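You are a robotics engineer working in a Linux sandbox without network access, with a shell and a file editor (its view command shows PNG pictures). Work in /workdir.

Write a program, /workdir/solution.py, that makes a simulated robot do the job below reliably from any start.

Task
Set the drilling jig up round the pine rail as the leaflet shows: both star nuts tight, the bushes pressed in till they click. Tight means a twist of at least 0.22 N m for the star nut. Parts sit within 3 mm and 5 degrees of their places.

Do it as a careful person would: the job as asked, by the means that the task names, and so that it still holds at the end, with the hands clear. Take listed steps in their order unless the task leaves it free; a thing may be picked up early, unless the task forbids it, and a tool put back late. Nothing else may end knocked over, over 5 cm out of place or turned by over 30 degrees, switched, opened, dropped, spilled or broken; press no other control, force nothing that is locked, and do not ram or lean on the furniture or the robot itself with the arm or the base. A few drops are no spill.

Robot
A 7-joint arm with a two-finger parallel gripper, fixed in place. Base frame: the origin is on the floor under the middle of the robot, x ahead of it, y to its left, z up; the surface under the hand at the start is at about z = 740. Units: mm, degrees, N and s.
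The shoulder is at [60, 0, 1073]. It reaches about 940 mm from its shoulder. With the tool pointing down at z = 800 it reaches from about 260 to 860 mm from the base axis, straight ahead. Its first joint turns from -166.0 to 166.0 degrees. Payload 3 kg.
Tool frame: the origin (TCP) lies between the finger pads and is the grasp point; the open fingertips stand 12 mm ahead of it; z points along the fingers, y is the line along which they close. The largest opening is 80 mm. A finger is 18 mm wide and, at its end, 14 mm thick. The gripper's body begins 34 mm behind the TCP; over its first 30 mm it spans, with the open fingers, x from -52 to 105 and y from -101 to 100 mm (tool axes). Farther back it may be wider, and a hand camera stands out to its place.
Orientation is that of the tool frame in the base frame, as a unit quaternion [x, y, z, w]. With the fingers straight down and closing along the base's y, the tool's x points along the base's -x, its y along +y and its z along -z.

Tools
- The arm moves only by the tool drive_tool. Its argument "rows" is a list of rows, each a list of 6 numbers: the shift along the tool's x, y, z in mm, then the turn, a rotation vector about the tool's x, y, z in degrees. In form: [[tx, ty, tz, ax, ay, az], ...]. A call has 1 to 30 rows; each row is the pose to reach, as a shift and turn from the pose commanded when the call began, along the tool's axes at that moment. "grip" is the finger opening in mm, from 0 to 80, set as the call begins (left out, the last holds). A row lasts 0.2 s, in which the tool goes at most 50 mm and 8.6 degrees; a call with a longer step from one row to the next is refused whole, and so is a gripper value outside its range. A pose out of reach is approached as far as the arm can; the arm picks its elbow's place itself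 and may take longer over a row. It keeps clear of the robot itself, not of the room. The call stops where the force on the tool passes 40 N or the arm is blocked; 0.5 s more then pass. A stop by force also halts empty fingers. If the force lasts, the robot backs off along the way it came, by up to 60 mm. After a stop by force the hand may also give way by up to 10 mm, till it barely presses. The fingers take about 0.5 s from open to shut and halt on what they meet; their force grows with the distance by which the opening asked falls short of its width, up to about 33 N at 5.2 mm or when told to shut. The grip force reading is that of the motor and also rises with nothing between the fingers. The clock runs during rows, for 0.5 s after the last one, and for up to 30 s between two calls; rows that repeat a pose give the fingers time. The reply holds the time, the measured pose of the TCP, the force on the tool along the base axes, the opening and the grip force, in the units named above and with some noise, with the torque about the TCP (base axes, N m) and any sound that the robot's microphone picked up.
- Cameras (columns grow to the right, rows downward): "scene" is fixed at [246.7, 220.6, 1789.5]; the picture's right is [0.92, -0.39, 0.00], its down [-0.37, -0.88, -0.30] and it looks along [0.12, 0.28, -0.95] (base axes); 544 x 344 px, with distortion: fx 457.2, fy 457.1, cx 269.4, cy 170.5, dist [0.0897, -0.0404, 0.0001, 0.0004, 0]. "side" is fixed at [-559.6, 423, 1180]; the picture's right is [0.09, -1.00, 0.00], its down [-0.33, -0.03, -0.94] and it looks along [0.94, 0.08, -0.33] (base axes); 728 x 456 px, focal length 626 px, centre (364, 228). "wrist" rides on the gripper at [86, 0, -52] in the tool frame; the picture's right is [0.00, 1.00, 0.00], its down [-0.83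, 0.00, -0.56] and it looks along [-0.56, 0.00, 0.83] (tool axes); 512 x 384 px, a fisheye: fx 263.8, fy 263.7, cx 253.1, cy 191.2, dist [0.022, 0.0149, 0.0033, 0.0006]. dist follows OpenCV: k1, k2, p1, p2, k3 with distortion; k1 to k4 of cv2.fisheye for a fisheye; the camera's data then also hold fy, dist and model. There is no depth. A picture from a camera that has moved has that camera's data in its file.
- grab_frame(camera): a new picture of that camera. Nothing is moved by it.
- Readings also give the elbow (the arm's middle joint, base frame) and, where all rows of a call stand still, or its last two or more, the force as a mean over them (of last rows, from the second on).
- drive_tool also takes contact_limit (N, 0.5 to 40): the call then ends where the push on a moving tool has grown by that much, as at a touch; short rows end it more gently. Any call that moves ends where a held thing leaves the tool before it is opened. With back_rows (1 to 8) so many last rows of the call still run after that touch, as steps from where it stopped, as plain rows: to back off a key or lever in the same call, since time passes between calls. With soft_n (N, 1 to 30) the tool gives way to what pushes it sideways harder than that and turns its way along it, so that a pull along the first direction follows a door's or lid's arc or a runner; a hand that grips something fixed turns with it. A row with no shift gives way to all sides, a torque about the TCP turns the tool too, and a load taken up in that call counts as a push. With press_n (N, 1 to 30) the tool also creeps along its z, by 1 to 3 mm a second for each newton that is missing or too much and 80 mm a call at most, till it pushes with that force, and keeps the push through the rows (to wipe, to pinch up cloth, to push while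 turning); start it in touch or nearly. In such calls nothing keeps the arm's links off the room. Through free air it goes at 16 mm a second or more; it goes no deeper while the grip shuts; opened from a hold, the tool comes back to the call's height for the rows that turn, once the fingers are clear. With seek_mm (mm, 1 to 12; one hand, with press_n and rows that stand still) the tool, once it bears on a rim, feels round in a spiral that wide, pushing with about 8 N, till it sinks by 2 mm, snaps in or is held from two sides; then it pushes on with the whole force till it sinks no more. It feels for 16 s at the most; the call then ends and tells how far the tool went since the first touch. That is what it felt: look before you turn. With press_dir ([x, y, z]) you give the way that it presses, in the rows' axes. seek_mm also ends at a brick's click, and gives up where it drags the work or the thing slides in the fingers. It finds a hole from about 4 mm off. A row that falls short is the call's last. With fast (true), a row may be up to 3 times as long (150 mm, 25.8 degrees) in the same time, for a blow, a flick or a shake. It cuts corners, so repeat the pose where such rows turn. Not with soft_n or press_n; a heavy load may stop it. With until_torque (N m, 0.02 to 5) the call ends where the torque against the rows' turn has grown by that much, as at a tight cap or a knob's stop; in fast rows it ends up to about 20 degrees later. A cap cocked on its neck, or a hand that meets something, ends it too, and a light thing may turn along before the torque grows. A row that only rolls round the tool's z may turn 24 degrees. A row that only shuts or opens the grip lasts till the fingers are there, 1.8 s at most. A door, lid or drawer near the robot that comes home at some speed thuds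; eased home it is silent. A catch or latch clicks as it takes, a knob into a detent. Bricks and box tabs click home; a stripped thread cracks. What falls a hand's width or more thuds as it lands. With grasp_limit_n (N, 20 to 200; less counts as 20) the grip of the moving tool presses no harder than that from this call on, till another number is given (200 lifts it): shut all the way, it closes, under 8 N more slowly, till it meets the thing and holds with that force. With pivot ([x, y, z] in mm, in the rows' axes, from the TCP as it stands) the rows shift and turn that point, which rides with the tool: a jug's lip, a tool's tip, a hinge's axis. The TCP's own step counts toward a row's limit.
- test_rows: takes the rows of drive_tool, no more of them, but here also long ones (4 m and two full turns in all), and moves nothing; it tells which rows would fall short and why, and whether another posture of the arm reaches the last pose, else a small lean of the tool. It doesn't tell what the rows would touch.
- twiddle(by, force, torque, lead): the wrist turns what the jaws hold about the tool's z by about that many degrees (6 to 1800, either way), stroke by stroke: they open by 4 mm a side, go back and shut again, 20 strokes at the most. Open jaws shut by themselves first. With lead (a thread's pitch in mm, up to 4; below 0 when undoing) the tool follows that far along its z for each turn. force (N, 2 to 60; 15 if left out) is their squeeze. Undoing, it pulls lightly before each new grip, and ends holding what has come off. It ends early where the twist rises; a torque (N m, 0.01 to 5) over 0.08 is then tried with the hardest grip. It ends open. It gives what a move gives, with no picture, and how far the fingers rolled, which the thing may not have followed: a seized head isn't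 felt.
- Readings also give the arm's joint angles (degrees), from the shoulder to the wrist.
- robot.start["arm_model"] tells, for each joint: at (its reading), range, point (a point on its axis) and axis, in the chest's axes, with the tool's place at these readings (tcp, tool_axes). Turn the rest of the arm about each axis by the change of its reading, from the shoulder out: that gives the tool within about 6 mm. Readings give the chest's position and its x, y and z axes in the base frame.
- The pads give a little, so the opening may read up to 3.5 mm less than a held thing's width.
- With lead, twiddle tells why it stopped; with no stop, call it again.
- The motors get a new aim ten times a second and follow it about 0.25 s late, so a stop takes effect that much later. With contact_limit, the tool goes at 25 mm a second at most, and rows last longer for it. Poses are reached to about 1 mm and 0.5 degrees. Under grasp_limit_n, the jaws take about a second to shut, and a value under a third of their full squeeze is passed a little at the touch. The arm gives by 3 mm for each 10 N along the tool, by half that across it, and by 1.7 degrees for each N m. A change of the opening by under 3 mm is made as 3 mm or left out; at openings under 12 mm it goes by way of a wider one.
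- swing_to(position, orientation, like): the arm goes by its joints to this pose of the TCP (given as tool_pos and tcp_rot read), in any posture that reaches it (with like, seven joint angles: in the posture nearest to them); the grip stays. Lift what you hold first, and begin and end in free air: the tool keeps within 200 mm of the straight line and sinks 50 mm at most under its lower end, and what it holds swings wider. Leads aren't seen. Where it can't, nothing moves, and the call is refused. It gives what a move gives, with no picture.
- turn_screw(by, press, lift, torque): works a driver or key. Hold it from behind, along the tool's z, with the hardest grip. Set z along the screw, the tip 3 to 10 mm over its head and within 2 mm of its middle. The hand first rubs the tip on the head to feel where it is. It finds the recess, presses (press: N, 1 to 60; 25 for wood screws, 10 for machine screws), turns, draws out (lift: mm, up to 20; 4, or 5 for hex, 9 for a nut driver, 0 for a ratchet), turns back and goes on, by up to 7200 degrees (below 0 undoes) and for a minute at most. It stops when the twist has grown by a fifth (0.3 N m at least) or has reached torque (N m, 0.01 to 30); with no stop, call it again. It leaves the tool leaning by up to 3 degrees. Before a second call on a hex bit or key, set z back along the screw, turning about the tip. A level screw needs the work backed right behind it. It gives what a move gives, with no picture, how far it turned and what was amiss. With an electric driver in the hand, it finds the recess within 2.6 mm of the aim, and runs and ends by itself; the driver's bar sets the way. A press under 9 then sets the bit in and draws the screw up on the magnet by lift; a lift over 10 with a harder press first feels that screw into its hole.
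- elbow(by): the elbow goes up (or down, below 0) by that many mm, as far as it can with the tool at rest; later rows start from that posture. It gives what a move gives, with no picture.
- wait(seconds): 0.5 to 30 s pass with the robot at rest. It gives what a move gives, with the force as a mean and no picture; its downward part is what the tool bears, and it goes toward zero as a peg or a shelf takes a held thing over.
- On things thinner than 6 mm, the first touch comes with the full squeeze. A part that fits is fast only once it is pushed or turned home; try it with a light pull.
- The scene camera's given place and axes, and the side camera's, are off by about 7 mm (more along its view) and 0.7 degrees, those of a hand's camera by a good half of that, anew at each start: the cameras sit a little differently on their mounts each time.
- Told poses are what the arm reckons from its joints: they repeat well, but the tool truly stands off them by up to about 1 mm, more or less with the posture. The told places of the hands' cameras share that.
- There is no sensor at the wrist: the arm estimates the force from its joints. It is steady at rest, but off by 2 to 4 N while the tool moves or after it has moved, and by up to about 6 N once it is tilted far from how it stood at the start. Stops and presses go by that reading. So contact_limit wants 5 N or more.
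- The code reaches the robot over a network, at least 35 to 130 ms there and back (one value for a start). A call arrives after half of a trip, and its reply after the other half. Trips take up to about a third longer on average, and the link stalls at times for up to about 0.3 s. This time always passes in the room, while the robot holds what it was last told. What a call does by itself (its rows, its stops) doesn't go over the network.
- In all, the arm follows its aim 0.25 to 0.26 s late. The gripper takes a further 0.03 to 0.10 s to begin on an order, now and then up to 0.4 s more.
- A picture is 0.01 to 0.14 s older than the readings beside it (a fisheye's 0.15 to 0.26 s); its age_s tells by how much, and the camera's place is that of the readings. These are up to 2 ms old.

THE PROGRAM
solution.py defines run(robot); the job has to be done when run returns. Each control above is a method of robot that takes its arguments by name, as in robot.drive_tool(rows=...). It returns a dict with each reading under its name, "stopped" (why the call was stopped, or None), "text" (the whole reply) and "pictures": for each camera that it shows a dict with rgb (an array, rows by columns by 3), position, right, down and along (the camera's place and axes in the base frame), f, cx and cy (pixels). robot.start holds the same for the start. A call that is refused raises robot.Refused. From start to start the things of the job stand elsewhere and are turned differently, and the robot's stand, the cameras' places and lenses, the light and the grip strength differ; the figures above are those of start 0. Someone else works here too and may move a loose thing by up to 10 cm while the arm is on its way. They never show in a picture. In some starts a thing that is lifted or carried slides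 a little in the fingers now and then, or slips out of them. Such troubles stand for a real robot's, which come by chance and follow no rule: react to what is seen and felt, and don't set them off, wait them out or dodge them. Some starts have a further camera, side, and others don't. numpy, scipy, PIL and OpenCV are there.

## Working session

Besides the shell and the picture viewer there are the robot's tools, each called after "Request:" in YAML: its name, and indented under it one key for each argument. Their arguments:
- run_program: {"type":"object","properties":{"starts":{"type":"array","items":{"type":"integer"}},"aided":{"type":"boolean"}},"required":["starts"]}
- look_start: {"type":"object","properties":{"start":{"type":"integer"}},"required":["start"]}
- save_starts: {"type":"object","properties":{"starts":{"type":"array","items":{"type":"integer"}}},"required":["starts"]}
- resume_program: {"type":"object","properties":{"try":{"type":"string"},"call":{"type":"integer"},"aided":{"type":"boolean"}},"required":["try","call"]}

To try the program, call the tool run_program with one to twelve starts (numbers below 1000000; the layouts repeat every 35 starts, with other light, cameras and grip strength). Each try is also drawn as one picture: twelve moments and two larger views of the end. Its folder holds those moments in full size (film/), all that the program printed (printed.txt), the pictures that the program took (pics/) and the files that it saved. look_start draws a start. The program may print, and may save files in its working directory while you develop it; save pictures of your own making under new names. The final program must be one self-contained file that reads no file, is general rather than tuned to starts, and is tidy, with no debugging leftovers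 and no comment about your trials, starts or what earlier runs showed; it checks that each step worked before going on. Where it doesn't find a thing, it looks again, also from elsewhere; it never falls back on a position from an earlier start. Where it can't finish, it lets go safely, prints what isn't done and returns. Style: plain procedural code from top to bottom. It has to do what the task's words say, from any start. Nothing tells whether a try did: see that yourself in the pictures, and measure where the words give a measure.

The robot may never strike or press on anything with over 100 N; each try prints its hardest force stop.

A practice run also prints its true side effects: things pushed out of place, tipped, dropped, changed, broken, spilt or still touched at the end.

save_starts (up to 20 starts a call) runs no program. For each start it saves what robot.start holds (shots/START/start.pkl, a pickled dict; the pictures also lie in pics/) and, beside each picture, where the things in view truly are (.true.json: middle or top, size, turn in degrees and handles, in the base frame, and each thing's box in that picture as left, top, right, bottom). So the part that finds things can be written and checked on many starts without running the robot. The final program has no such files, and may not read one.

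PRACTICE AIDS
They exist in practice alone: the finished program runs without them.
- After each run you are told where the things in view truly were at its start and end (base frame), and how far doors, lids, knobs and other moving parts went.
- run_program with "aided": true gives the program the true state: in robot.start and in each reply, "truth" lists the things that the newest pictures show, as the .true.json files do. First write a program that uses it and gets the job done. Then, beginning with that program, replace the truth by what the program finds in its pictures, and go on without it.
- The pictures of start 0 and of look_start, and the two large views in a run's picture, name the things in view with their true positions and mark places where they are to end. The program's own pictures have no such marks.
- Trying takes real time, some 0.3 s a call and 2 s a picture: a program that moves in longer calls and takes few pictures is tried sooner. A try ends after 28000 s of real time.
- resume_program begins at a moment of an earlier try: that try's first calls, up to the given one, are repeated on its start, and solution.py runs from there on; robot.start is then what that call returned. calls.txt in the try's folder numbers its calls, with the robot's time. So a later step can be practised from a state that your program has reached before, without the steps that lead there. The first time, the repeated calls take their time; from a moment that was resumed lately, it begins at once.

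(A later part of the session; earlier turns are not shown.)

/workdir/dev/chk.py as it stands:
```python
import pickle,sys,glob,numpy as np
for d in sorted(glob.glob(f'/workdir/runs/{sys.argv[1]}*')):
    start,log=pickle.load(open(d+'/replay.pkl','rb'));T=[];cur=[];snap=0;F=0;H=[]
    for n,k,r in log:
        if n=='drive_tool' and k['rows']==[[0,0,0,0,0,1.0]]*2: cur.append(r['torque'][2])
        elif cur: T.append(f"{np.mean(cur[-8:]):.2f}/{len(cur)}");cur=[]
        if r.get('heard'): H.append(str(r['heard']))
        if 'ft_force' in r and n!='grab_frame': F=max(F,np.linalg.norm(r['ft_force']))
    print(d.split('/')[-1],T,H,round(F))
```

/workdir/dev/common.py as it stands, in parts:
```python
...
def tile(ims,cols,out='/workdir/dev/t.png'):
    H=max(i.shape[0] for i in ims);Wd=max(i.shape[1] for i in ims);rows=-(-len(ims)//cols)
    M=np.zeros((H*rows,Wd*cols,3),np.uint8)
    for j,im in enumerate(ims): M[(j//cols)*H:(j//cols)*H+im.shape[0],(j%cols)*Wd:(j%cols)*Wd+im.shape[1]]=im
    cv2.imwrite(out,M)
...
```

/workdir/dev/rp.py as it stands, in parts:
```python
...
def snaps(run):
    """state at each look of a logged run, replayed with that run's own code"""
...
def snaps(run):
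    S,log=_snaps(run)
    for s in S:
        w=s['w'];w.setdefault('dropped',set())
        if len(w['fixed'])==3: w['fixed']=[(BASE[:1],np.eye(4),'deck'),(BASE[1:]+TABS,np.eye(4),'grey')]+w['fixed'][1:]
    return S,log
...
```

View /workdir/runs/038_start110/film.png

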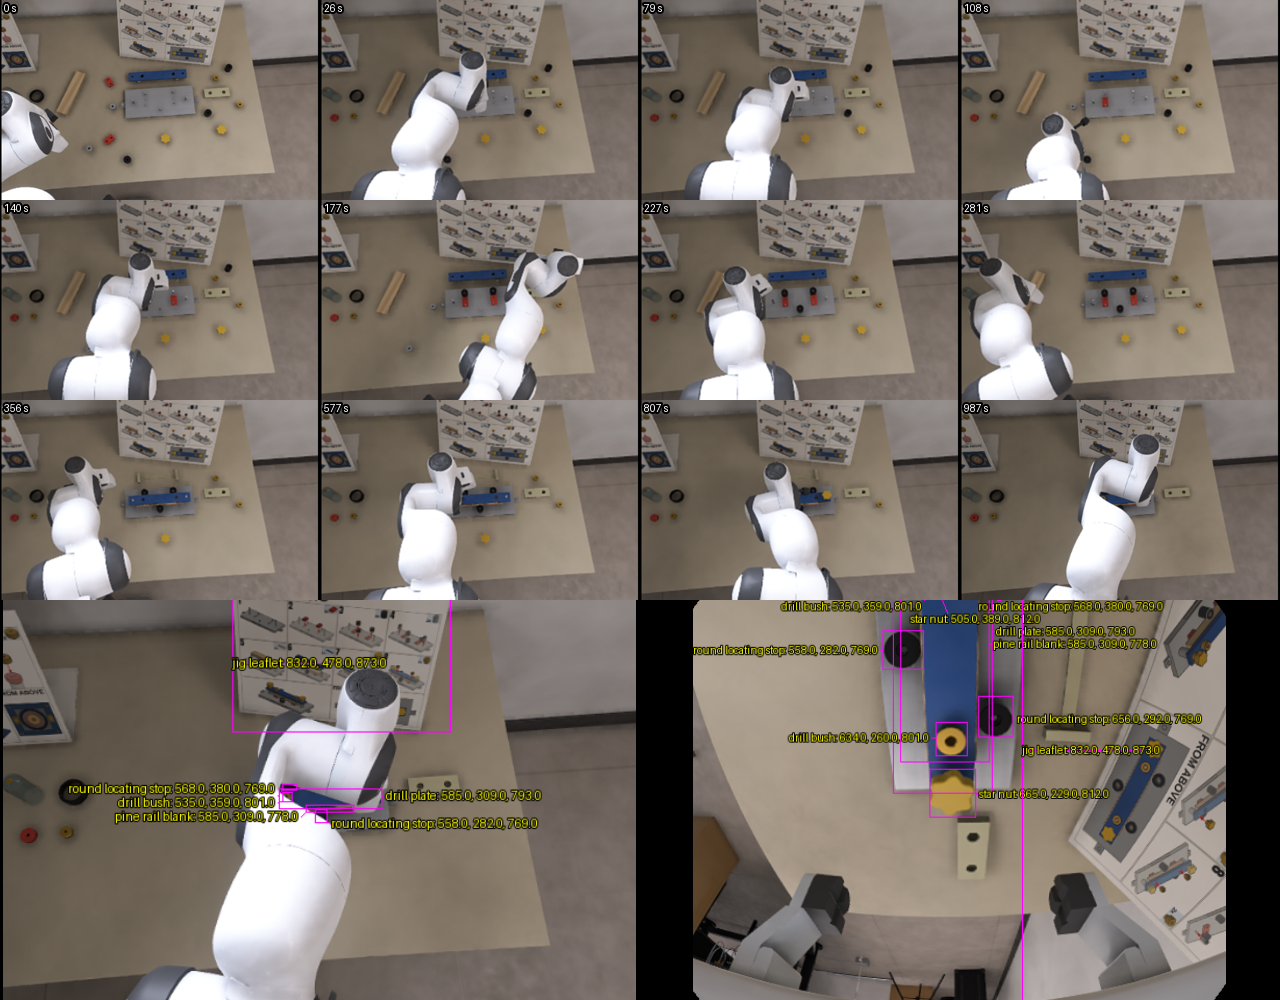

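Request:
run_program:
  starts: [112,113,114,115,116,117,118,119,120,121,122,123]

```text
start 112: the program ran to its end; ended at 870 s after 314 calls; force stops 0; side effects: none; picture: runs/039_start112/film.png
truly, at the start (base frame, mm): rest pad middle [272.0, 364.0, 746.0], turned 6.0 degrees; rest pad middle [296.0, 747.0, 746.0], turned -85.0 degrees; round locating stop middle [307.0, 409.0, 753.0], turned 44.0 degrees; round locating stop middle [632.0, 522.0, 753.0], turned 111.0 degrees; round locating stop middle [165.0, 547.0, 753.0], turned 51.0 degrees; pine rail blank middle [62.0, 731.0, 750.0], turned 42.0 degrees; spacer sleeve middle [224.0, 772.0, 756.0], turned 107.0 degrees; spacer sleeve middle [84.0, 549.0, 756.0], turned 158.0 degrees; drill plate middle [460.0, 608.0, 759.0], turned -45.0 degrees; drill bush middle [499.0, 331.0, 751.0], turned 136.0 degrees; drill bush middle [587.0, 450.0, 751.0], turned -104.0 degrees; star nut middle [619.0, 270.0, 754.0], turned 27.0 degrees; star nut middle [531.0, 424.0, 754.0], turned -115.0 degrees
truly, at the end (base frame, mm): rest pad middle [328.0, 565.0, 762.0], turned -45.0 degrees; rest pad middle [416.0, 477.0, 762.0], turned 135.0 degrees; round locating stop middle [356.0, 592.0, 769.0], turned 38.0 degrees; round locating stop middle [346.0, 494.0, 769.0], turned 111.0 degrees; round locating stop middle [444.0, 505.0, 769.0], turned -11.0 degrees; pine rail blank middle [373.0, 521.0, 778.0], turned 135.0 degrees; spacer sleeve middle [453.0, 441.0, 772.0], turned 32.0 degrees; spacer sleeve middle [293.0, 601.0, 772.0], turned 83.0 degrees; drill plate middle [372.0, 521.0, 793.0], turned -45.0 degrees; drill bush middle [323.0, 571.0, 801.0], turned -148.0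 degrees; drill bush middle [422.0, 472.0, 801.0], turned 150.0 degrees; star nut middle [452.0, 441.0, 812.0], turned -53.0 degrees; star nut middle [293.0, 601.0, 812.0], turned 125.0 degrees; jig leaflet middle [639.0, 750.0, 873.0], turned -41.0 degrees
The jig is set up.

start 113: the program ran to its end; ended at 1020 s after 458 calls; force stops 8, the hardest at 42 N; side effects: none; picture: runs/039_start113/film.png
truly, at the start (base frame, mm): rest pad middle [795.0, 260.0, 746.0], turned 9.0 degrees; rest pad middle [616.0, 359.0, 746.0], turned -87.0 degrees; round locating stop middle [365.0, -92.0, 753.0], turned 105.0 degrees; round locating stop middle [451.0, -343.0, 753.0], turned 175.0 degrees; round locating stop middle [445.0, -79.0, 753.0], turned 72.0 degrees; pine rail blank middle [581.0, 204.0, 750.0], turned -118.0 degrees; spacer sleeve middle [426.0, 60.0, 756.0], turned -142.0 degrees; spacer sleeve middle [403.0, 230.0, 756.0], turned 17.0 degrees; drill plate middle [705.0, -45.0, 759.0], turned -90.0 degrees; drill bush middle [757.0, 3.0, 751.0], turned -10.0 degrees; drill bush middle [779.0, -186.0, 751.0], turned 11.0 degrees; star nut middle [508.0, -293.0, 754.0], turned 23.0 degrees; star nut middle [841.0, -288.0, 754.0], turned 155.0 degrees
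truly, at the end (base frame, mm): rest pad middle [582.0, 17.0, 762.0], turned -90.0 degrees; rest pad middle [582.0, -107.0, 762.0], turned -90.0 degrees; round locating stop middle [621.0, -107.0, 769.0], turned 101.0 degrees; round locating stop middle [544.0, -45.0, 769.0], turned 175.0 degrees; round locating stop middle [621.0, 17.0, 769.0], turned 78.0 degrees; pine rail blank middle [583.0, -46.0, 778.0], turned -91.0 degrees; spacer sleeve middle [582.0, 68.0, 772.0], turned -143.0 degrees; spacer sleeve middle [582.0, -158.0, 772.0], turned -37.0 degrees; drill plate middle [582.0, -45.0, 793.0], turned -90.0 degrees; drill bush middle [757.0, 3.0, 751.0], turned -10.0 degrees; drill bush middle [583.0, 25.0, 800.0], turned 101.0 degrees; star nut middle [582.0, 68.0, 812.0], turned -38.0 degrees; star nut middle [582.0, -158.0, 812.0], turned 82.0 degrees; jig leaflet middle [919.0, -26.0, 873.0], turned -87.0 degrees
The stop has slipped out of the fingers.
The plate has slipped out of the fingers.
The bush has slipped out of the fingers.
The bush did not click.
The bush did not click.
The bush did not click.
Not done: bush, bush.

start 114: the program ran to its end; ended at 856 s after 321 calls; force stops 0; side effects: none; picture: runs/039_start114/film.png
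truly, at the start (base frame, mm): rest pad middle [440.0, 713.0, 746.0], turned -36.0 degrees; rest pad middle [571.0, 613.0, 746.0], turned 35.0 degrees; round locating stop middle [590.0, 9.0, 753.0], turned -76.0 degrees; round locating stop middle [477.0, 147.0, 753.0], turned -87.0 degrees; round locating stop middle [350.0, 267.0, 753.0], turned 51.0 degrees; pine rail blank middle [159.0, 522.0, 750.0], turned 105.0 degrees; spacer sleeve middle [426.0, 611.0, 756.0], turned -148.0 degrees; spacer sleeve middle [315.0, 696.0, 756.0], turned 26.0 degrees; drill plate middle [566.0, 502.0, 759.0], turned -45.0 degrees; drill bush middle [634.0, 552.0, 751.0], turned -32.0 degrees; drill bush middle [719.0, 362.0, 751.0], turned 37.0 degrees; star nut middle [407.0, 234.0, 754.0], turned -149.0 degrees; star nut middle [683.0, 123.0, 754.0], turned 89.0 degrees
truly, at the end (base frame, mm): rest pad middle [522.0, 371.0, 762.0], turned -45.0 degrees; rest pad middle [435.0, 459.0, 762.0], turned -45.0 degrees; round locating stop middle [452.0, 388.0, 769.0], turned -15.0 degrees; round locating stop middle [550.0, 399.0, 769.0], turned -79.0 degrees; round locating stop middle [462.0, 486.0, 769.0], turned 36.0 degrees; pine rail blank middle [479.0, 415.0, 778.0], turned 135.0 degrees; spacer sleeve middle [398.0, 495.0, 772.0], turned -148.0 degrees; spacer sleeve middle [559.0, 335.0, 772.0], turned 26.0 degrees; drill plate middle [478.0, 415.0, 793.0], turned -45.0 degrees; drill bush middle [528.0, 365.0, 801.0], turned -122.0 degrees; drill bush middle [429.0, 464.0, 801.0], turned 82.0 degrees; star nut middle [399.0, 495.0, 812.0], turned 127.0 degrees; star nut middle [559.0, 335.0, 812.0], turned 51.0 degrees; jig leaflet middle [664.0, 736.0, 873.0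], turned -47.0 degrees
The jig is set up.

start 115: the program ran to its end; ended at 828 s after 342 calls; force stops 0; side effects: none; picture: runs/039_start115/film.png
truly, at the start (base frame, mm): rest pad middle [443.0, 330.0, 746.0], turned 58.0 degrees; rest pad middle [357.0, 534.0, 746.0], turned 112.0 degrees; round locating stop middle [631.0, 23.0, 753.0], turned 109.0 degrees; round locating stop middle [457.0, 181.0, 753.0], turned 116.0 degrees; round locating stop middle [502.0, 623.0, 753.0], turned -22.0 degrees; pine rail blank middle [204.0, 545.0, 750.0], turned -49.0 degrees; spacer sleeve middle [437.0, 743.0, 756.0], turned 127.0 degrees; spacer sleeve middle [434.0, 612.0, 756.0], turned 75.0 degrees; drill plate middle [636.0, 502.0, 759.0], turned -45.0 degrees; drill bush middle [442.0, 243.0, 751.0], turned 122.0 degrees; drill bush middle [751.0, 386.0, 751.0], turned 86.0 degrees; star nut middle [531.0, 246.0, 754.0], turned -22.0 degrees; star nut middle [659.0, 232.0, 754.0], turned 35.0 degrees
truly, at the end (base frame, mm): rest pad middle [506.0, 459.0, 762.0], turned -45.0 degrees; rest pad middle [593.0, 371.0, 762.0], turned 135.0 degrees; round locating stop middle [522.0, 388.0, 769.0], turned 109.0 degrees; round locating stop middle [533.0, 486.0, 769.0], turned 118.0 degrees; round locating stop middle [621.0, 398.0, 769.0], turned -21.0 degrees; pine rail blank middle [550.0, 415.0, 778.0], turned -45.0 degrees; spacer sleeve middle [630.0, 335.0, 772.0], turned 117.0 degrees; spacer sleeve middle [470.0, 495.0, 772.0], turned 74.0 degrees; drill plate middle [550.0, 415.0, 793.0], turned -45.0 degrees; drill bush middle [500.0, 464.0, 801.0], turned -147.0 degrees; drill bush middle [599.0, 365.0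, 801.0], turned -34.0 degrees; star nut middle [470.0, 495.0, 812.0], turned -63.0 degrees; star nut middle [629.0, 335.0, 812.0], turned 1.0 degrees; jig leaflet middle [815.0, 625.0, 873.0], turned -48.0 degrees
The jig is set up.

start 116: the program ran to its end; ended at 819 s after 315 calls; force stops 0; side effects: none; picture: runs/039_start116/film.png
truly, at the start (base frame, mm): rest pad middle [773.0, 263.0, 746.0], turned -29.0 degrees; rest pad middle [604.0, 343.0, 746.0], turned 79.0 degrees; round locating stop middle [425.0, -229.0, 753.0], turned -8.0 degrees; round locating stop middle [528.0, -259.0, 753.0], turned 47.0 degrees; round locating stop middle [764.0, 176.0, 753.0], turned -22.0 degrees; pine rail blank middle [409.0, 189.0, 750.0], turned 70.0 degrees; spacer sleeve middle [664.0, 310.0, 756.0], turned -138.0 degrees; spacer sleeve middle [590.0, 232.0, 756.0], turned -97.0 degrees; drill plate middle [705.0, 5.0, 759.0], turned -90.0 degrees; drill bush middle [477.0, -28.0, 751.0], turned 58.0 degrees; drill bush middle [759.0, -129.0, 751.0], turned 69.0 degrees; star nut middle [510.0, -181.0, 754.0], turned -29.0 degrees; star nut middle [675.0, -205.0, 754.0], turned -123.0 degrees
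truly, at the end (base frame, mm): rest pad middle [582.0, 67.0, 762.0], turned -90.0 degrees; rest pad middle [582.0, -57.0, 762.0], turned 90.0 degrees; round locating stop middle [544.0, 5.0, 769.0], turned -9.0 degrees; round locating stop middle [620.0, 67.0, 769.0], turned 46.0 degrees; round locating stop middle [620.0, -57.0, 769.0], turned -67.0 degrees; pine rail blank middle [583.0, 5.0, 778.0], turned 90.0 degrees; spacer sleeve middle [582.0, -108.0, 772.0], turned -139.0 degrees; spacer sleeve middle [582.0, 118.0, 772.0], turned -157.0 degrees; drill plate middle [582.0, 5.0, 793.0], turned -90.0 degrees; drill bush middle [582.0, 75.0, 801.0], turned 147.0 degrees; drill bush middle [582.0, -65.0, 801.0], turned -111.0 degrees; star nut middle [582.0, 118.0, 812.0], turned -159.0 degrees; star nut middle [582.0, -108.0, 812.0], turned -159.0 degrees; jig leaflet middle [947.0, -6.0, 873.0], turned -90.0 degrees
The jig is set up.

start 117: the program ran to its end; ended at 821 s after 319 calls; force stops 0; side effects: none; picture: runs/039_start117/film.png
truly, at the start (base frame, mm): rest pad middle [528.0, 670.0, 746.0], turned 80.0 degrees; rest pad middle [432.0, 473.0, 746.0], turned -159.0 degrees; round locating stop middle [823.0, 205.0, 753.0], turned -87.0 degrees; round locating stop middle [705.0, 70.0, 753.0], turned 57.0 degrees; round locating stop middle [408.0, 398.0, 753.0], turned -57.0 degrees; pine rail blank middle [317.0, 306.0, 750.0], turned 104.0 degrees; spacer sleeve middle [696.0, 460.0, 756.0], turned -65.0 degrees; spacer sleeve middle [490.0, 559.0, 756.0], turned -126.0 degrees; drill plate middle [672.0, 396.0, 759.0], turned -45.0 degrees; drill bush middle [589.0, 145.0, 751.0], turned 104.0 degrees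; drill bush middle [746.0, 22.0, 751.0], turned -145.0 degrees; star nut middle [514.0, 50.0, 754.0], turned 149.0 degrees; star nut middle [740.0, -48.0, 754.0], turned 30.0 degrees
truly, at the end (base frame, mm): rest pad middle [628.0, 266.0, 762.0], turned -45.0 degrees; rest pad middle [541.0, 353.0, 762.0], turned 135.0 degrees; round locating stop middle [568.0, 380.0, 769.0], turned -82.0 degrees; round locating stop middle [558.0, 282.0, 769.0], turned 57.0 degrees; round locating stop middle [656.0, 293.0, 769.0], turned -125.0 degrees; pine rail blank middle [585.0, 309.0, 778.0], turned 135.0 degrees; spacer sleeve middle [505.0, 389.0, 772.0], turned -65.0 degrees; spacer sleeve middle [665.0, 229.0, 772.0], turned -157.0 degrees; drill plate middle [585.0, 310.0, 793.0], turned -45.0 degrees; drill bush middle [535.0, 359.0, 801.0], turned -166.0 degrees; drill bush middle [634.0, 260.0, 801.0], turned 125.0 degrees; star nut middle [505.0, 389.0, 812.0], turned 122.0 degrees; star nut middle [665.0, 229.0, 812.0], turned 65.0 degrees; jig leaflet middle [905.0, 483.0, 873.0], turned -42.0 degrees
The jig is set up.

start 118: the program ran to its end; ended at 937 s after 364 calls; force stops 0; side effects: none; picture: runs/039_start118/film.png
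truly, at the start (base frame, mm): rest pad middle [367.0, 629.0, 746.0], turned 16.0 degrees; rest pad middle [287.0, 426.0, 746.0], turned 93.0 degrees; round locating stop middle [644.0, 161.0, 753.0], turned 143.0 degrees; round locating stop middle [780.0, 333.0, 753.0], turned 2.0 degrees; round locating stop middle [366.0, 760.0, 753.0], turned 148.0 degrees; pine rail blank middle [166.0, 477.0, 750.0], turned -96.0 degrees; spacer sleeve middle [444.0, 697.0, 756.0], turned -46.0 degrees; spacer sleeve middle [320.0, 503.0, 756.0], turned -150.0 degrees; drill plate middle [601.0, 467.0, 759.0], turned -45.0 degrees; drill bush middle [532.0, 145.0, 751.0], turned -151.0 degrees; drill bush middle [543.0, 204.0, 751.0], turned 18.0 degrees; star nut middle [360.0, 360.0, 754.0], turned 74.0 degrees; star nut middle [585.0, 32.0, 754.0], turned 23.0 degrees; jig leaflet middle [686.0, 659.0, 873.0], turned -46.0 degrees
truly, at the end (base frame, mm): rest pad middle [470.0, 424.0, 762.0], turned -45.0 degrees; rest pad middle [558.0, 336.0, 762.0], turned 135.0 degrees; round locating stop middle [497.0, 451.0, 769.0], turned 146.0 degrees; round locating stop middle [585.0, 363.0, 769.0], turned 11.0 degrees; round locating stop middle [487.0, 352.0, 769.0], turned 162.0 degrees; pine rail blank middle [514.0, 380.0, 778.0], turned -45.0 degrees; spacer sleeve middle [434.0, 460.0, 772.0], turned -68.0 degrees; spacer sleeve middle [594.0, 300.0, 772.0], turned 32.0 degrees; drill plate middle [514.0, 380.0, 793.0], turned -45.0 degrees; drill bush middle [563.0, 331.0, 801.0], turned 120.0 degrees; drill bush middle [464.0, 430.0, 801.0], turned 107.0 degrees; star nut middle [434.0, 460.0, 812.0], turned -54.0 degrees; star nut middle [594.0, 300.0, 812.0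], turned 6.0 degrees; jig leaflet middle [686.0, 659.0, 873.0], turned -46.0 degrees
The sleeve has slipped out of the fingers.
The sleeve has slipped out of the fingers.
The jig is set up.

start 119: the program ran to its end; ended at 823 s after 310 calls; force stops 0; side effects: none; picture: runs/039_start119/film.png
truly, at the start (base frame, mm): rest pad middle [625.0, 366.0, 746.0], turned -40.0 degrees; rest pad middle [667.0, -23.0, 746.0], turned 175.0 degrees; round locating stop middle [540.0, -337.0, 753.0], turned 48.0 degrees; round locating stop middle [479.0, -337.0, 753.0], turned -120.0 degrees; round locating stop middle [791.0, 202.0, 753.0], turned -91.0 degrees; pine rail blank middle [437.0, 307.0, 750.0], turned 157.0 degrees; spacer sleeve middle [467.0, 14.0, 756.0], turned 20.0 degrees; spacer sleeve middle [740.0, 269.0, 756.0], turned 109.0 degrees; drill plate middle [705.0, -45.0, 759.0], turned -90.0 degrees; drill bush middle [463.0, -231.0, 751.0], turned 106.0 degrees; drill bush middle [669.0, -337.0, 751.0], turned 153.0 degrees; star nut middle [538.0, -238.0, 754.0], turned 18.0 degrees; star nut middle [698.0, -216.0, 754.0], turned -7.0 degrees
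truly, at the end (base frame, mm): rest pad middle [582.0, 17.0, 762.0], turned -90.0 degrees; rest pad middle [582.0, -107.0, 762.0], turned 90.0 degrees; round locating stop middle [620.0, 17.0, 769.0], turned 50.0 degrees; round locating stop middle [544.0, -45.0, 769.0], turned -120.0 degrees; round locating stop middle [620.0, -107.0, 769.0], turned -93.0 degrees; pine rail blank middle [583.0, -45.0, 778.0], turned -90.0 degrees; spacer sleeve middle [582.0, 68.0, 772.0], turned 20.0 degrees; spacer sleeve middle [582.0, -158.0, 772.0], turned 109.0 degrees; drill plate middle [582.0, -45.0, 793.0], turned -90.0 degrees; drill bush middle [582.0, 25.0, 801.0], turned -165.0 degrees; drill bush middle [582.0, -115.0, 801.0], turned 63.0 degrees; star nut middle [582.0, -158.0, 812.0], turned -100.0 degrees; star nut middle [582.0, 68.0, 812.0], turned -99.0 degrees; jig leaflet middle [903.0, -93.0, 873.0], turned -92.0 degrees
The jig is set up.

start 120: the program ran to its end; ended at 900 s after 343 calls; force stops 0; side effects: none; picture: runs/039_start120/film.png
truly, at the start (base frame, mm): rest pad middle [645.0, 399.0, 746.0], turned 64.0 degrees; rest pad middle [751.0, 442.0, 746.0], turned -62.0 degrees; round locating stop middle [453.0, -236.0, 753.0], turned -135.0 degrees; round locating stop middle [502.0, 28.0, 753.0], turned -17.0 degrees; round locating stop middle [767.0, 537.0, 753.0], turned 56.0 degrees; pine rail blank middle [458.0, 325.0, 750.0], turned 16.0 degrees; spacer sleeve middle [790.0, 296.0, 756.0], turned -166.0 degrees; spacer sleeve middle [683.0, 299.0, 756.0], turned 130.0 degrees; drill plate middle [755.0, 105.0, 759.0], turned -90.0 degrees; drill bush middle [847.0, -55.0, 751.0], turned 165.0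 degrees; drill bush middle [668.0, -271.0, 751.0], turned 83.0 degrees; star nut middle [726.0, -153.0, 754.0], turned -169.0 degrees; star nut middle [387.0, -260.0, 754.0], turned -32.0 degrees
truly, at the end (base frame, mm): rest pad middle [632.0, 167.0, 762.0], turned -90.0 degrees; rest pad middle [632.0, 43.0, 762.0], turned -90.0 degrees; round locating stop middle [670.0, 43.0, 769.0], turned -131.0 degrees; round locating stop middle [671.0, 167.0, 769.0], turned -11.0 degrees; round locating stop middle [594.0, 105.0, 769.0], turned -154.0 degrees; pine rail blank middle [632.0, 104.0, 778.0], turned 90.0 degrees; spacer sleeve middle [632.0, 218.0, 772.0], turned -166.0 degrees; spacer sleeve middle [632.0, -8.0, 772.0], turned 48.0 degrees; drill plate middle [632.0, 105.0, 793.0], turned -90.0 degrees; drill bush middle [632.0, 35.0, 801.0], turned 59.0 degrees; drill bush middle [632.0, 175.0, 801.0], turned 144.0 degrees; star nut middle [632.0, 218.0, 812.0], turned 136.0 degrees; star nut middle [632.0, -8.0, 812.0], turned -44.0 degrees; jig leaflet middle [982.0, 211.0, 873.0], turned -94.0 degrees
The jig is set up.

start 121: the program ran to its end; ended at 972 s after 369 calls; force stops 1, the hardest at 40 N; side effects: none; picture: runs/039_start121/film.png
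truly, at the start (base frame, mm): rest pad middle [300.0, 383.0, 746.0], turned -82.0 degrees; rest pad middle [229.0, 756.0, 746.0], turned -132.0 degrees; round locating stop middle [652.0, 582.0, 753.0], turned 170.0 degrees; round locating stop middle [621.0, 274.0, 753.0], turned 170.0 degrees; round locating stop middle [514.0, 706.0, 753.0], turned 76.0 degrees; pine rail blank middle [175.0, 624.0, 750.0], turned 53.0 degrees; spacer sleeve middle [330.0, 634.0, 756.0], turned -139.0 degrees; spacer sleeve middle [331.0, 433.0, 756.0], turned 41.0 degrees; drill plate middle [566.0, 573.0, 759.0], turned -45.0 degrees; drill bush middle [365.0, 320.0, 751.0], turned 58.0 degrees; drill bush middle [666.0, 433.0, 751.0], turned -48.0 degrees; star nut middle [470.0, 213.0, 754.0], turned -125.0 degrees; star nut middle [794.0, 369.0, 754.0], turned -107.0 degrees
truly, at the end (base frame, mm): rest pad middle [435.0, 530.0, 762.0], turned 135.0 degrees; rest pad middle [522.0, 442.0, 762.0], turned 136.0 degrees; round locating stop middle [462.0, 557.0, 769.0], turned 169.0 degrees; round locating stop middle [452.0, 459.0, 769.0], turned 167.0 degrees; round locating stop middle [550.0, 469.0, 769.0], turned 79.0 degrees; pine rail blank middle [479.0, 485.0, 778.0], turned 135.0 degrees; spacer sleeve middle [559.0, 406.0, 772.0], turned 176.0 degrees; spacer sleeve middle [399.0, 566.0, 772.0], turned 41.0 degrees; drill plate middle [479.0, 486.0, 793.0], turned -45.0 degrees; drill bush middle [528.0, 436.0, 801.0], turned -122.0 degrees; drill bush middle [429.0, 535.0, 801.0], turned 33.0 degrees; star nut middle [399.0, 566.0, 812.0], turned -174.0 degrees; star nut middle [559.0, 406.0, 812.0], turned -115.0 degrees; jig leaflet middle [759.0, 707.0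, 873.0], turned -44.0 degrees
The stop has slipped out of the fingers.
The jig is set up.

start 122: the program ran to its end; ended at 922 s after 362 calls; force stops 0; side effects: none; picture: runs/039_start122/film.png
truly, at the start (base frame, mm): rest pad middle [297.0, 397.0, 746.0], turned 156.0 degrees; rest pad middle [376.0, 383.0, 746.0], turned 140.0 degrees; round locating stop middle [790.0, 326.0, 753.0], turned -140.0 degrees; round locating stop middle [554.0, 176.0, 753.0], turned 11.0 degrees; round locating stop middle [415.0, 723.0, 753.0], turned 0.0 degrees; pine rail blank middle [190.0, 624.0, 750.0], turned -55.0 degrees; spacer sleeve middle [250.0, 699.0, 756.0], turned 146.0 degrees; spacer sleeve middle [329.0, 597.0, 756.0], turned 154.0 degrees; drill plate middle [601.0, 538.0, 759.0], turned -45.0 degrees; drill bush middle [712.0, 176.0, 751.0], turned 163.0 degrees; drill bush middle [843.0, 405.0, 751.0], turned 57.0 degrees; star nut middle [712.0, 372.0, 754.0], turned 72.0 degrees; star nut middle [459.0, 320.0, 754.0], turned -176.0 degrees
truly, at the end (base frame, mm): rest pad middle [558.0, 406.0, 762.0], turned 135.0 degrees; rest pad middle [470.0, 495.0, 762.0], turned 135.0 degrees; round locating stop middle [487.0, 424.0, 769.0], turned -149.0 degrees; round locating stop middle [497.0, 522.0, 769.0], turned 11.0 degrees; round locating stop middle [585.0, 434.0, 769.0], turned -2.0 degrees; pine rail blank middle [515.0, 451.0, 778.0], turned -45.0 degrees; spacer sleeve middle [594.0, 371.0, 772.0], turned 146.0 degrees; spacer sleeve middle [434.0, 530.0, 772.0], turned 154.0 degrees; drill plate middle [514.0, 451.0, 793.0], turned 135.0 degrees; drill bush middle [464.0, 500.0, 801.0], turned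 -106.0 degrees; drill bush middle [563.0, 401.0, 801.0], turned -28.0 degrees; star nut middle [594.0, 371.0, 812.0], turned 7.0 degrees; star nut middle [434.0, 530.0, 812.0], turned 66.0 degrees; jig leaflet middle [637.0, 746.0, 873.0], turned -54.0 degrees
The jig is set up.

start 123: the program ran to its end; ended at 951 s after 370 calls; force stops 0; side effects: none; picture: runs/039_start123/film.png
truly, at the start (base frame, mm): rest pad middle [288.0, 598.0, 746.0], turned 98.0 degrees; rest pad middle [641.0, 516.0, 746.0], turned 127.0 degrees; round locating stop middle [862.0, 209.0, 753.0], turned -112.0 degrees; round locating stop middle [596.0, -4.0, 753.0], turned 68.0 degrees; round locating stop middle [522.0, 590.0, 753.0], turned -36.0 degrees; pine rail blank middle [273.0, 481.0, 750.0], turned -30.0 degrees; spacer sleeve middle [432.0, 596.0, 756.0], turned 174.0 degrees; spacer sleeve middle [416.0, 659.0, 756.0], turned 10.0 degrees; drill plate middle [636.0, 431.0, 759.0], turned -45.0 degrees; drill bush middle [510.0, 259.0, 751.0], turned -63.0 degrees; drill bush middle [525.0, 197.0, 751.0], turned 85.0 degrees; star nut middle [551.0, 132.0, 754.0], turned -47.0 degrees; star nut middle [789.0, 331.0, 754.0], turned -153.0 degrees; thumb nut middle [150.0, 709.0, 747.0], turned -45.0 degrees
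truly, at the end (base frame, mm): rest pad middle [593.0, 301.0, 762.0], turned -45.0 degrees; rest pad middle [506.0, 388.0, 762.0], turned 135.0 degrees; round locating stop middle [522.0, 318.0, 769.0], turned -80.0 degrees; round locating stop middle [533.0, 416.0, 769.0], turned 67.0 degrees; round locating stop middle [620.0, 328.0, 769.0], turned -32.0 degrees; pine rail blank middle [550.0, 345.0, 778.0], turned -45.0 degrees; spacer sleeve middle [469.0, 424.0, 772.0], turned 54.0 degrees; spacer sleeve middle [629.0, 264.0, 772.0], turned 11.0 degrees; drill plate middle [549.0, 345.0, 793.0], turned -45.0 degrees; drill bush middle [500.0, 394.0, 801.0], turned 27.0 degrees; drill bush middle [599.0, 295.0, 801.0], turned -13.0 degrees; star nut middle [469.0, 424.0, 812.0], turned -114.0 degrees; star nut middle [629.0, 265.0, 812.0], turned -177.0 degrees; jig leaflet middle [820.0, 539.0, 873.0], turned -43.0 degrees
The stop has slipped out of the fingers.
The sleeve has slipped out of the fingers.
The jig is set up.
```

```bash
cd /workdir && python3 dev/chk.py 039; grep -n "" runs/039_start113/trace.txt | sed -n '28,110p' | cut -c1-200; cat dev/common.py dev/rp.py
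```

```text
039_start112 ['0.45/14', '0.48/12'] ['snap', 'snap'] 26
039_start113 ['0.55/12', '0.74/12'] [] 39
039_start114 ['0.46/12', '0.50/12'] ['snap', 'snap'] 26
039_start115 ['0.41/26', '0.43/20'] ['snap', 'snap'] 29
039_start116 ['0.49/12', '0.48/12'] ['snap', 'snap'] 30
039_start117 ['0.40/17', '0.51/12'] ['snap', 'snap'] 28
039_start118 ['0.46/12', '0.42/15'] ['snap', 'snap'] 29
039_start119 ['0.43/12', '0.43/17'] ['snap', 'snap'] 25
039_start120 ['0.41/17', '0.42/17'] ['snap', 'snap'] 30
039_start121 ['0.43/12', '0.58/12'] ['snap', 'snap'] 28
039_start122 ['0.59/12', '0.54/12'] ['snap', 'snap'] 30
039_start123 ['0.67/12', '0.40/16'] ['snap', 'snap'] 29
28:[100 171s] insert: True off [-0.0, 0.0, 0.6, -0.1, -0.0, 0.2]
29:[104 176s] seated: stop True [-0.2, -0.4, 0.5] tilt 1.1
30:[110 185s] measure_hold: True d[-0.2, -0.0, -0.5] turn[0.0, 0.4, -0.0] open 28.8
31:[111 187s] pick_up: stop[298.8, -130.9, 13.5] up1.00 yaw0 s0.94 -> [298.1, -130.6, 21.0, 90.0, 0.0, 0.0] direct=True m7 cost 1
32:[113 191s] measure_hold: True d[0.3, -0.0, -0.3] turn[-0.0, -0.0, 0.0] open 28.8
33:[115 195s] insert: True off [0.0, 0.1, 0.6, 0.1, -0.1, 0.0]
34:[119 200s] seated: stop True [-0.4, -0.6, 0.3] tilt 0.7
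35:[125 209s] measure_hold: True d[-0.3, -0.2, -0.4] turn[0.2, -0.9, 0.0] open 23.0
36:[126 211s] pick_up: sleeve[-106.8, -154.3, 16.0] up1.00 yaw0 s0.98 -> [-104.4, -155.8, 27.0, 90.0, 0.0, 0.0] direct=True m7 cost 2
37:[128 214s] measure_hold: True d[0.5, 0.1, -0.3] turn[-0.0, -0.6, -0.0] open 22.9
38:[130 220s] insert: True off [0.2, 0.0, 0.7, 359.6, 0.1, 0.2]
39:[134 225s] seated: sleeve True [-0.4, -0.1, -1.0] tilt 1.1
40:[140 234s] measure_hold: True d[-1.3, 0.0, -0.4] turn[-0.0, -0.0, -0.0] open 23.0
41:[141 236s] pick_up: sleeve[-276.9, -178.8, 16.0] up1.00 yaw0 s0.99 -> [-274.5, -179.5, 27.0, 150.0, 0.0, 0.0] direct=True m7 cost 0
42:[143 240s] measure_hold: True d[-0.1, -0.1, 0.1] turn[-0.0, 0.8, 0.0] open 22.9
43:[145 247s] insert: True off [0.1, 0.7, 0.5, 359.9, -0.1, -0.2]
44:[149 251s] seated: sleeve True [0.1, -0.4, 0.0] tilt 0.5
45:[155 262s] measure_hold: True d[-0.6, 0.0, -0.3] turn[0.2, -0.0, -0.1] open 44.6
46:[156 263s] pick_up: rail[-248.6, -1.4, 10.0] up1.00 yaw152 s1.01 -> [-221.3, -16.0, 17.0, -207.7, 0.0, 0.0] direct=True m7 cost 10
47:[158 267s] measure_hold: True d[0.1, -0.1, 1.8] turn[0.0, 2.3, 0.1] open 44.6
48:[160 272s] hook_in: [0.1, 0.4, 8.9, 0.0, 0.3, -0.3] F[1.4, 0.4, 0.0] None
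49:[161 274s] insert: True off [0.3, -0.3, 0.4, -0.5, -0.0, -0.2]
50:[165 279s] seated: rail True [-0.0, 0.6, -0.1] tilt 0.2
51:[171 287s] measure_hold: True d[0.2, 0.0, -0.6] turn[0.0, -0.1, -0.2] open 39.8
52:[172 289s] pick_up: plate[0.2, 123.2, 19.0] up1.00 yaw180 s1.04 -> [-0.0, 123.4, 27.5, -180.0, 0.0, 0.0] direct=True m7 cost 3
53:[173]   drive_tool stopped in row 7: the held thing left the tool; the commanded pose is now the measured one 
54:[173 291s] travel: SHORT of [-0.1, 0.0, 93.4, -180.0, -0.3, 0.0] at [-0.1, 29.5, 100.6, -180.4, 0.0, -0.2]
55:[175 296s] insert: False LOST
56:[181 302s] seated: plate False NONE
57:[187 317s] search: plate[-1.4, 82.4, 20.4] up0.02 yaw-179 s0.88
58:[193 333s] measure_hold: True d[0.0, -0.1, -0.0] turn[-0.2, -0.1, -0.0] open 9.9
59:[194 335s] pick_up: plate[-1.4, 82.4, 20.4] up0.02 yaw-179 s0.88 -> [-1.2, 82.4, 30.0, -178.9, 0.0, -1.1] direct=False m7 cost 246
60:[198 350s] put_down: [-264.1, -212.2, 129.3, -172.2, -0.1, 32.9]
61:[200 355s] search: plate[-261.5, -231.2, 5.0] up1.00 yaw-173 s1.02
62:[206 367s] measure_hold: True d[-0.2, -0.0, -0.8] turn[0.1, -0.1, 0.0] open 39.8
63:[207 368s] pick_up: plate[-261.5, -231.2, 5.0] up1.00 yaw-173 s1.02 -> [-261.4, -231.5, 13.5, -172.6, 0.0, 0.0] direct=True m7 cost 2
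64:[209 373s] measure_hold: True d[-0.0, 0.0, -0.1] turn[0.0, -0.0, -0.1] open 39.8
65:[211 377s] insert: True off [-0.0, -0.0, 0.6, 0.1, 0.0, -0.0]
66:[215 382s] seated: plate True [0.4, 0.5, -0.1] tilt 0.3
67:[221 391s] measure_hold: True d[-1.1, -0.1, 0.0] turn[-0.1, 0.3, -0.0] open 35.1
68:[222 393s] pick_up: nut[248.0, -74.1, 14.0] up1.00 yaw-7 s0.99 -> [248.7, -74.5, 26.0, 112.7, 0.0, 0.0] direct=True m7 cost 1
69:[224 397s] measure_hold: True d[-0.0, 0.1, 0.0] turn[0.1, 0.5, -0.0] open 35.1
70:[226 400s] insert: True off [-0.1, 0.1, 0.3, -0.2, -0.0, 0.1]
71:[248 589s] tighten: True [-113.0, -0.3, 83.4, -250.7, -0.2, 0.0]
72:[252 594s] seated: nut True [0.1, -0.3, -0.7] tilt 0.5
73:[259 604s] measure_hold: True d[0.4, -0.0, -1.1] turn[-0.1, -1.1, 0.0] open 35.1
74:[260 606s] pick_up: nut[243.3, 259.6, 14.0] up1.00 yaw6 s0.95 -> [242.5, 258.6, 26.0, 125.0, 30.0, 0.0] direct=False m7 cost 125
75:[264 615s] put_down: [259.6, 120.1, 84.7, 64.6, 28.8, 0.1]
76:[271 624s] measure_hold: True d[-1.1, 0.0, 0.2] turn[0.1, 0.2, -0.0] open 35.1
77:[272 626s] pick_up: nut[259.6, 120.4, 15.6] up1.00 yaw65 s0.70 -> [259.8, 120.4, 26.0, 64.4, 0.0, 0.0] direct=True m7 cost 2
78:[274 629s] measure_hold: True d[-0.2, -0.1, -0.1] turn[0.0, 0.5, -0.0] open 35.1
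79:[276 633s] insert: True off [0.2, 0.7, 0.1, -359.6, -0.2, 0.3]
80:[298 820s] tighten: True [113.1, -0.3, 84.6, -250.8, -0.2, 0.0]
81:[302 825s] seated: nut True [0.1, -0.1, -0.3] tilt 0.3
82:[308 834s] measure_hold: True d[-1.0, -0.1, -0.3] turn[0.0, -1.0, -0.0] open 22.9
83:[309]   drive_tool stopped in row 5: the held thing left the tool; the commanded pose is now the measured one 
84:[311 840s] pick_up: bush[139.8, 197.7, 11.5] up1.00 yaw0 s0.99 FAILED
85:[313 842s] search: bush[138.9, 197.2, 11.5] up1.00 yaw0 s0.95; bush[-47.5, 175.5, 11.5] up1.00 yaw0 s1.00
86:[319 850s] measure_hold: True d[-0.9, -0.1, -0.2] turn[-0.0, -0.9, -0.0] open 22.9
87:[320 852s] pick_up: bush[138.9, 197.2, 11.5] up1.00 yaw0 s0.95 -> [138.8, 196.7, 23.0, 90.0, 0.0, 0.0] direct=True m7 cost 1
88:[322 857s] measure_hold: True d[0.3, 0.1, -0.1] turn[0.0, -0.4, -0.0] open 22.9
89:[325]   drive_tool stopped in row 2: it sank and bears again, or is held from two sides; the commanded pose i 
90:[325 863s] insert: True off [-0.9, -0.3, -1.4, -0.1, 0.0, -0.0]
91:[329 868s] seated: bush True [0.1, 0.2, 0.5] tilt 0.7
92:[343]   drive_tool stopped in row 2: the force on the tool passed its limit at 42 N (the readings are from af 
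93:[358]   drive_tool stopped in row 2: the force on the tool passed its limit at 40 N (the readings are from af 
94:[359 902s] press_home: False
95:[361 904s] seated: bush True [-0.2, 0.5, 0.3] tilt 0.8
96:[367 911s] measure_hold: True d[-1.0, 0.0, -0.1] turn[-0.1, -0.5, -0.0] open 22.9
97:[368 913s] pick_up: bush[-70.0, 0.5, 60.8] up1.00 yaw180 s0.90 -> [-69.8, 0.5, 72.3, -180.0, 0.0, 0.0] direct=True m7 cost 3
98:[370 915s] measure_hold: True d[-0.2, -0.0, 0.1] turn[0.0, 0.1, 0.0] open 22.9
99:[373]   drive_tool stopped in row 2: it sank and bears again, or is held from two sides; the commanded pose i 
100:[373 922s] insert: True off [-0.4, -0.6, -1.1, -0.3, -0.0, -0.0]
101:[377 926s] seated: bush True [0.3, -0.1, 0.1] tilt 0.9
102:[391]   drive_tool stopped in row 2: the force on the tool passed its limit at 42 N (the readings are from af 
103:[394]   drive_tool stopped in row 9: the force on the tool passed its limit at 40 N (the readings are from af 
104:[406]   drive_tool stopped in row 2: the force on the tool passed its limit at 42 N (the readings are from af 
105:[407 961s] press_home: False
106:[409 962s] seated: bush True [0.2, 0.2, 0.0] tilt 0.9
107:[415 970s] measure_hold: True d[-1.8, 0.1, -0.1] turn[0.0, -0.6, 0.0] open 22.9
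108:[416 971s] pick_up: bush[-69.6, 0.2, 60.5] up1.00 yaw180 s0.90 -> [-69.5, 0.2, 72.0, 179.6, 0.0, 0.0] direct=True m7 cost 3
109:[418 973s] measure_hold: True d[0.7, -0.1, -0.2] turn[-0.0, -0.1, 0.0] open 22.9
110:[420 977s] insert: True off [-1.1, 0.3, -1.0, -0.1, -0.0, -0.2]
import glob,pickle,sys,time,json
exec(''.join(open(f).read() for f in sorted(glob.glob('/workdir/src/*.py'))))
KN={'rest pad':'pad','round locating stop':'stop','pine rail blank':'rail','spacer sleeve':'sleeve','drill plate':'plate','drill bush':'bush','star nut':'nut'}
class Fake:
    def __init__(s,st): s.start=st
def load(run):
    st,J,log=pickle.load(open(run+'/log.pkl','rb'));W=begin(Fake(st))
    V=[dict(make_view(W,p,r['gripper_width']),tag=t,reading=r) for t,p,r in log]
    return W,W['origin']@J,V
def truth(s):
    th={}
    for c in ('scene','wrist','side'):
        try:
            for t in json.load(open(f'/workdir/shots/{s%35}/pics/000_{c}.true.json'))['things']: th[(t['name'],tuple(t['centre']))]=t
        except FileNotFoundError: pass
    return list(th.values())
def draw(W,view,items,c=None,half=40,z=6,covers=()):
    u=project(W['lens'],carry(inverse(camera_of(W,view)),c)).astype(int) if c is not None else np.array([256,192])
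    hw,hh=(half,half) if c is not None else (256,192)
    im=cv2.getRectSubPix(view['image'],(2*hw+1,2*hh+1),(float(u[0]),float(u[1])))
    g=np.percentile(view['image'],98)
    im=cv2.resize((255*(np.clip(im[:,:,::-1]/g/1.1,0,1))**.75).astype(np.uint8),None,fx=z,fy=z,interpolation=cv2.INTER_CUBIC)
    for sh,F in items:
        X,px,n,o=seen_edges(W,view,sh,F,hand_cover(view) if covers==() else covers,1.5)
        for q,oo in zip(px,o): cv2.circle(im,tuple(((q-u+[hw+.5,hh+.5])*z).astype(int)),1 if z>3 else 0,(0,0,255) if oo else (0,255,0),-1)
    return im
def tile(ims,cols,out='/workdir/dev/t.png'):
    H=max(i.shape[0] for i in ims);Wd=max(i.shape[1] for i in ims);rows=-(-len(ims)//cols)
    M=np.zeros((H*rows,Wd*cols,3),np.uint8)
    for j,im in enumerate(ims): M[(j//cols)*H:(j//cols)*H+im.shape[0],(j%cols)*Wd:(j%cols)*Wd+im.shape[1]]=im
    cv2.imwrite(out,M)
def show(t): return f"{t['kind']}{middle(t['kind'],t['pose']).round(1).tolist()} up{t['pose'][2,2]:.2f} yaw{bearing(t['pose'][:3,0]):.0f} s{t.get('score',0):.2f} v{t.get('shown',0):.2f} d{t.get('distance',0):.0f}"
COL={'red':(0,0,255),'yellow':(0,220,255),'blue':(200,80,0),'black':(90,0,90),'wood':(40,110,190),'grey':(255,255,0),'table':(90,90,90)}
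def maskpic(W,v):
    M=colour_masks(W,v);im=np.zeros(v['image'].shape,np.uint8)
    for k in COL: im[M[k]>0]=COL[k]
    return im
def load8(s):
    run=f'runs/008_start{s}';W,J,V=load(run)
    W['mount'],J0=pickle.load(open(run+'/cal.pkl','rb'));J=W['origin']@J0;rebase(W,J,V)
    W['table'],fx=pickle.load(open(run+'/tab.pkl','rb'));F=fx[2][1]@pose(turn=(-26.5,0,0))
    W['fixed']=fx[:2]+[(LEAFLET,F,'print')]
    return W,J0,V
exec(open('/workdir/dev/common.py').read())
import copy,os,inspect
class Done(BaseException): pass
class Replay:
    class Refused(Exception): pass
    def __init__(s,start,log): s.start=start;s.log=log;s.i=0
    def __getattr__(s,name):
        def call(**k):
            if s.i>=len(s.log): raise Done()
            n,kk,r=s.log[s.i];s.i+=1
            assert n==name,(s.i,n,name)
            return r
        return call
def snaps(run):
    """state at each look of a logged run, replayed with that run's own code"""
    run=glob.glob(f'/workdir/runs/{run}*')[0] if not os.path.isdir(run) else run
    start,log=pickle.load(open(run+'/replay.pkl','rb'))
    if not os.path.exists(run+'/snaps.pkl'):
        G={'print':lambda *a:None};exec(open(run+'/solution.py').read(),G);R=Replay(start,log);S=[];look0=G['look']
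        def look(world):
            v=look0(world)
            st=inspect.stack(0);fn=[f.function for f in st[1:9] if f.function!='g']
            seat=next((f.frame.f_locals['seat'] for f in st if 'seat' in f.frame.f_locals),None)
            w={k:(x if k in('bare','top','ours','arm','lens','fixed') else copy.deepcopy(x)) for k,x in world.items() if k not in('robot','rays','reading','recent','rng')}
            S.append(dict(i=R.i,fn=fn,seat=seat,w=w));return v
        G['look']=look
        try: G['run'](R)
        except Done: pass
        pickle.dump(S,open(run+'/snaps.pkl','wb'))
    S=pickle.load(open(run+'/snaps.pkl','rb'));rays=None
    for s in S:
        w=s['w'];r=log[s['i']-1][2];p=r['pictures']['wrist']
        if rays is None: rays=pixel_rays(w['lens'],p['rgb'].shape)
        w['rays']=rays;w['reading']=next(l[2] for l in log[s['i']-1::-1]+[(0,0,start)] if 'tool_pos' in l[2]);w['robot']=Fake(start)
        s['view']=make_view(w,p,w['opening'])
    return S,log
_snaps=snaps
def snaps(run):
    S,log=_snaps(run)
    for s in S:
        w=s['w'];w.setdefault('dropped',set())
        if len(w['fixed'])==3: w['fixed']=[(BASE[:1],np.eye(4),'deck'),(BASE[1:]+TABS,np.eye(4),'grey')]+w['fixed'][1:]
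    return S,log
_snaps2=snaps
def snaps(run):
    S,log=_snaps2(run)
    for s in S: s['w'].setdefault('recent',[])
    return S,log
```

```bash
cd /workdir && cat > dev/q50.py <<'E'
exec(open('/workdir/dev/rp.py').read())
S,log=snaps('/workdir/runs/039_start113')
ims=[]
for s in S:
    if 165<=s['i']<=216: print(s['i'],s['fn'][:3])
def big(s):
    im=s['view']['image'];g=np.percentile(im,98)
    return cv2.resize((255*(np.clip(im[:,:,::-1]/g/1.0,0,1))**.7).astype(np.uint8),None,fx=1.7,fy=1.7,interpolation=cv2.INTER_CUBIC)
pick=[s for s in S if s['i'] in (167,171,189,190,193,202,206,215)]
tile([big(s) for s in pick][:6],2)
E
python3 dev/q50.py
```

```text
165 ['look_at_seat', 'seated', 'fit_part']
167 ['pick_up', 'fetch', 'fit_part']
171 ['measure_hold', 'pick_up', 'fetch']
177 ['look_at_seat', 'seated', 'fit_part']
179 ['look_at_seat', 'seated', 'fit_part']
181 ['look_at_seat', 'seated', 'fit_part']
183 ['search', 'fetch', 'fit_part']
185 ['search', 'fetch', 'fit_part']
187 ['search', 'fetch', 'fit_part']
189 ['pick_up', 'fetch', 'fit_part']
193 ['measure_hold', 'pick_up', 'fetch']
200 ['search', 'fetch', 'fit_part']
202 ['pick_up', 'fetch', 'fit_part']
206 ['measure_hold', 'pick_up', 'fetch']
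209 ['measure_hold', 'insert', 'fit_part']
215 ['look_at_seat', 'seated', 'fit_part']
```

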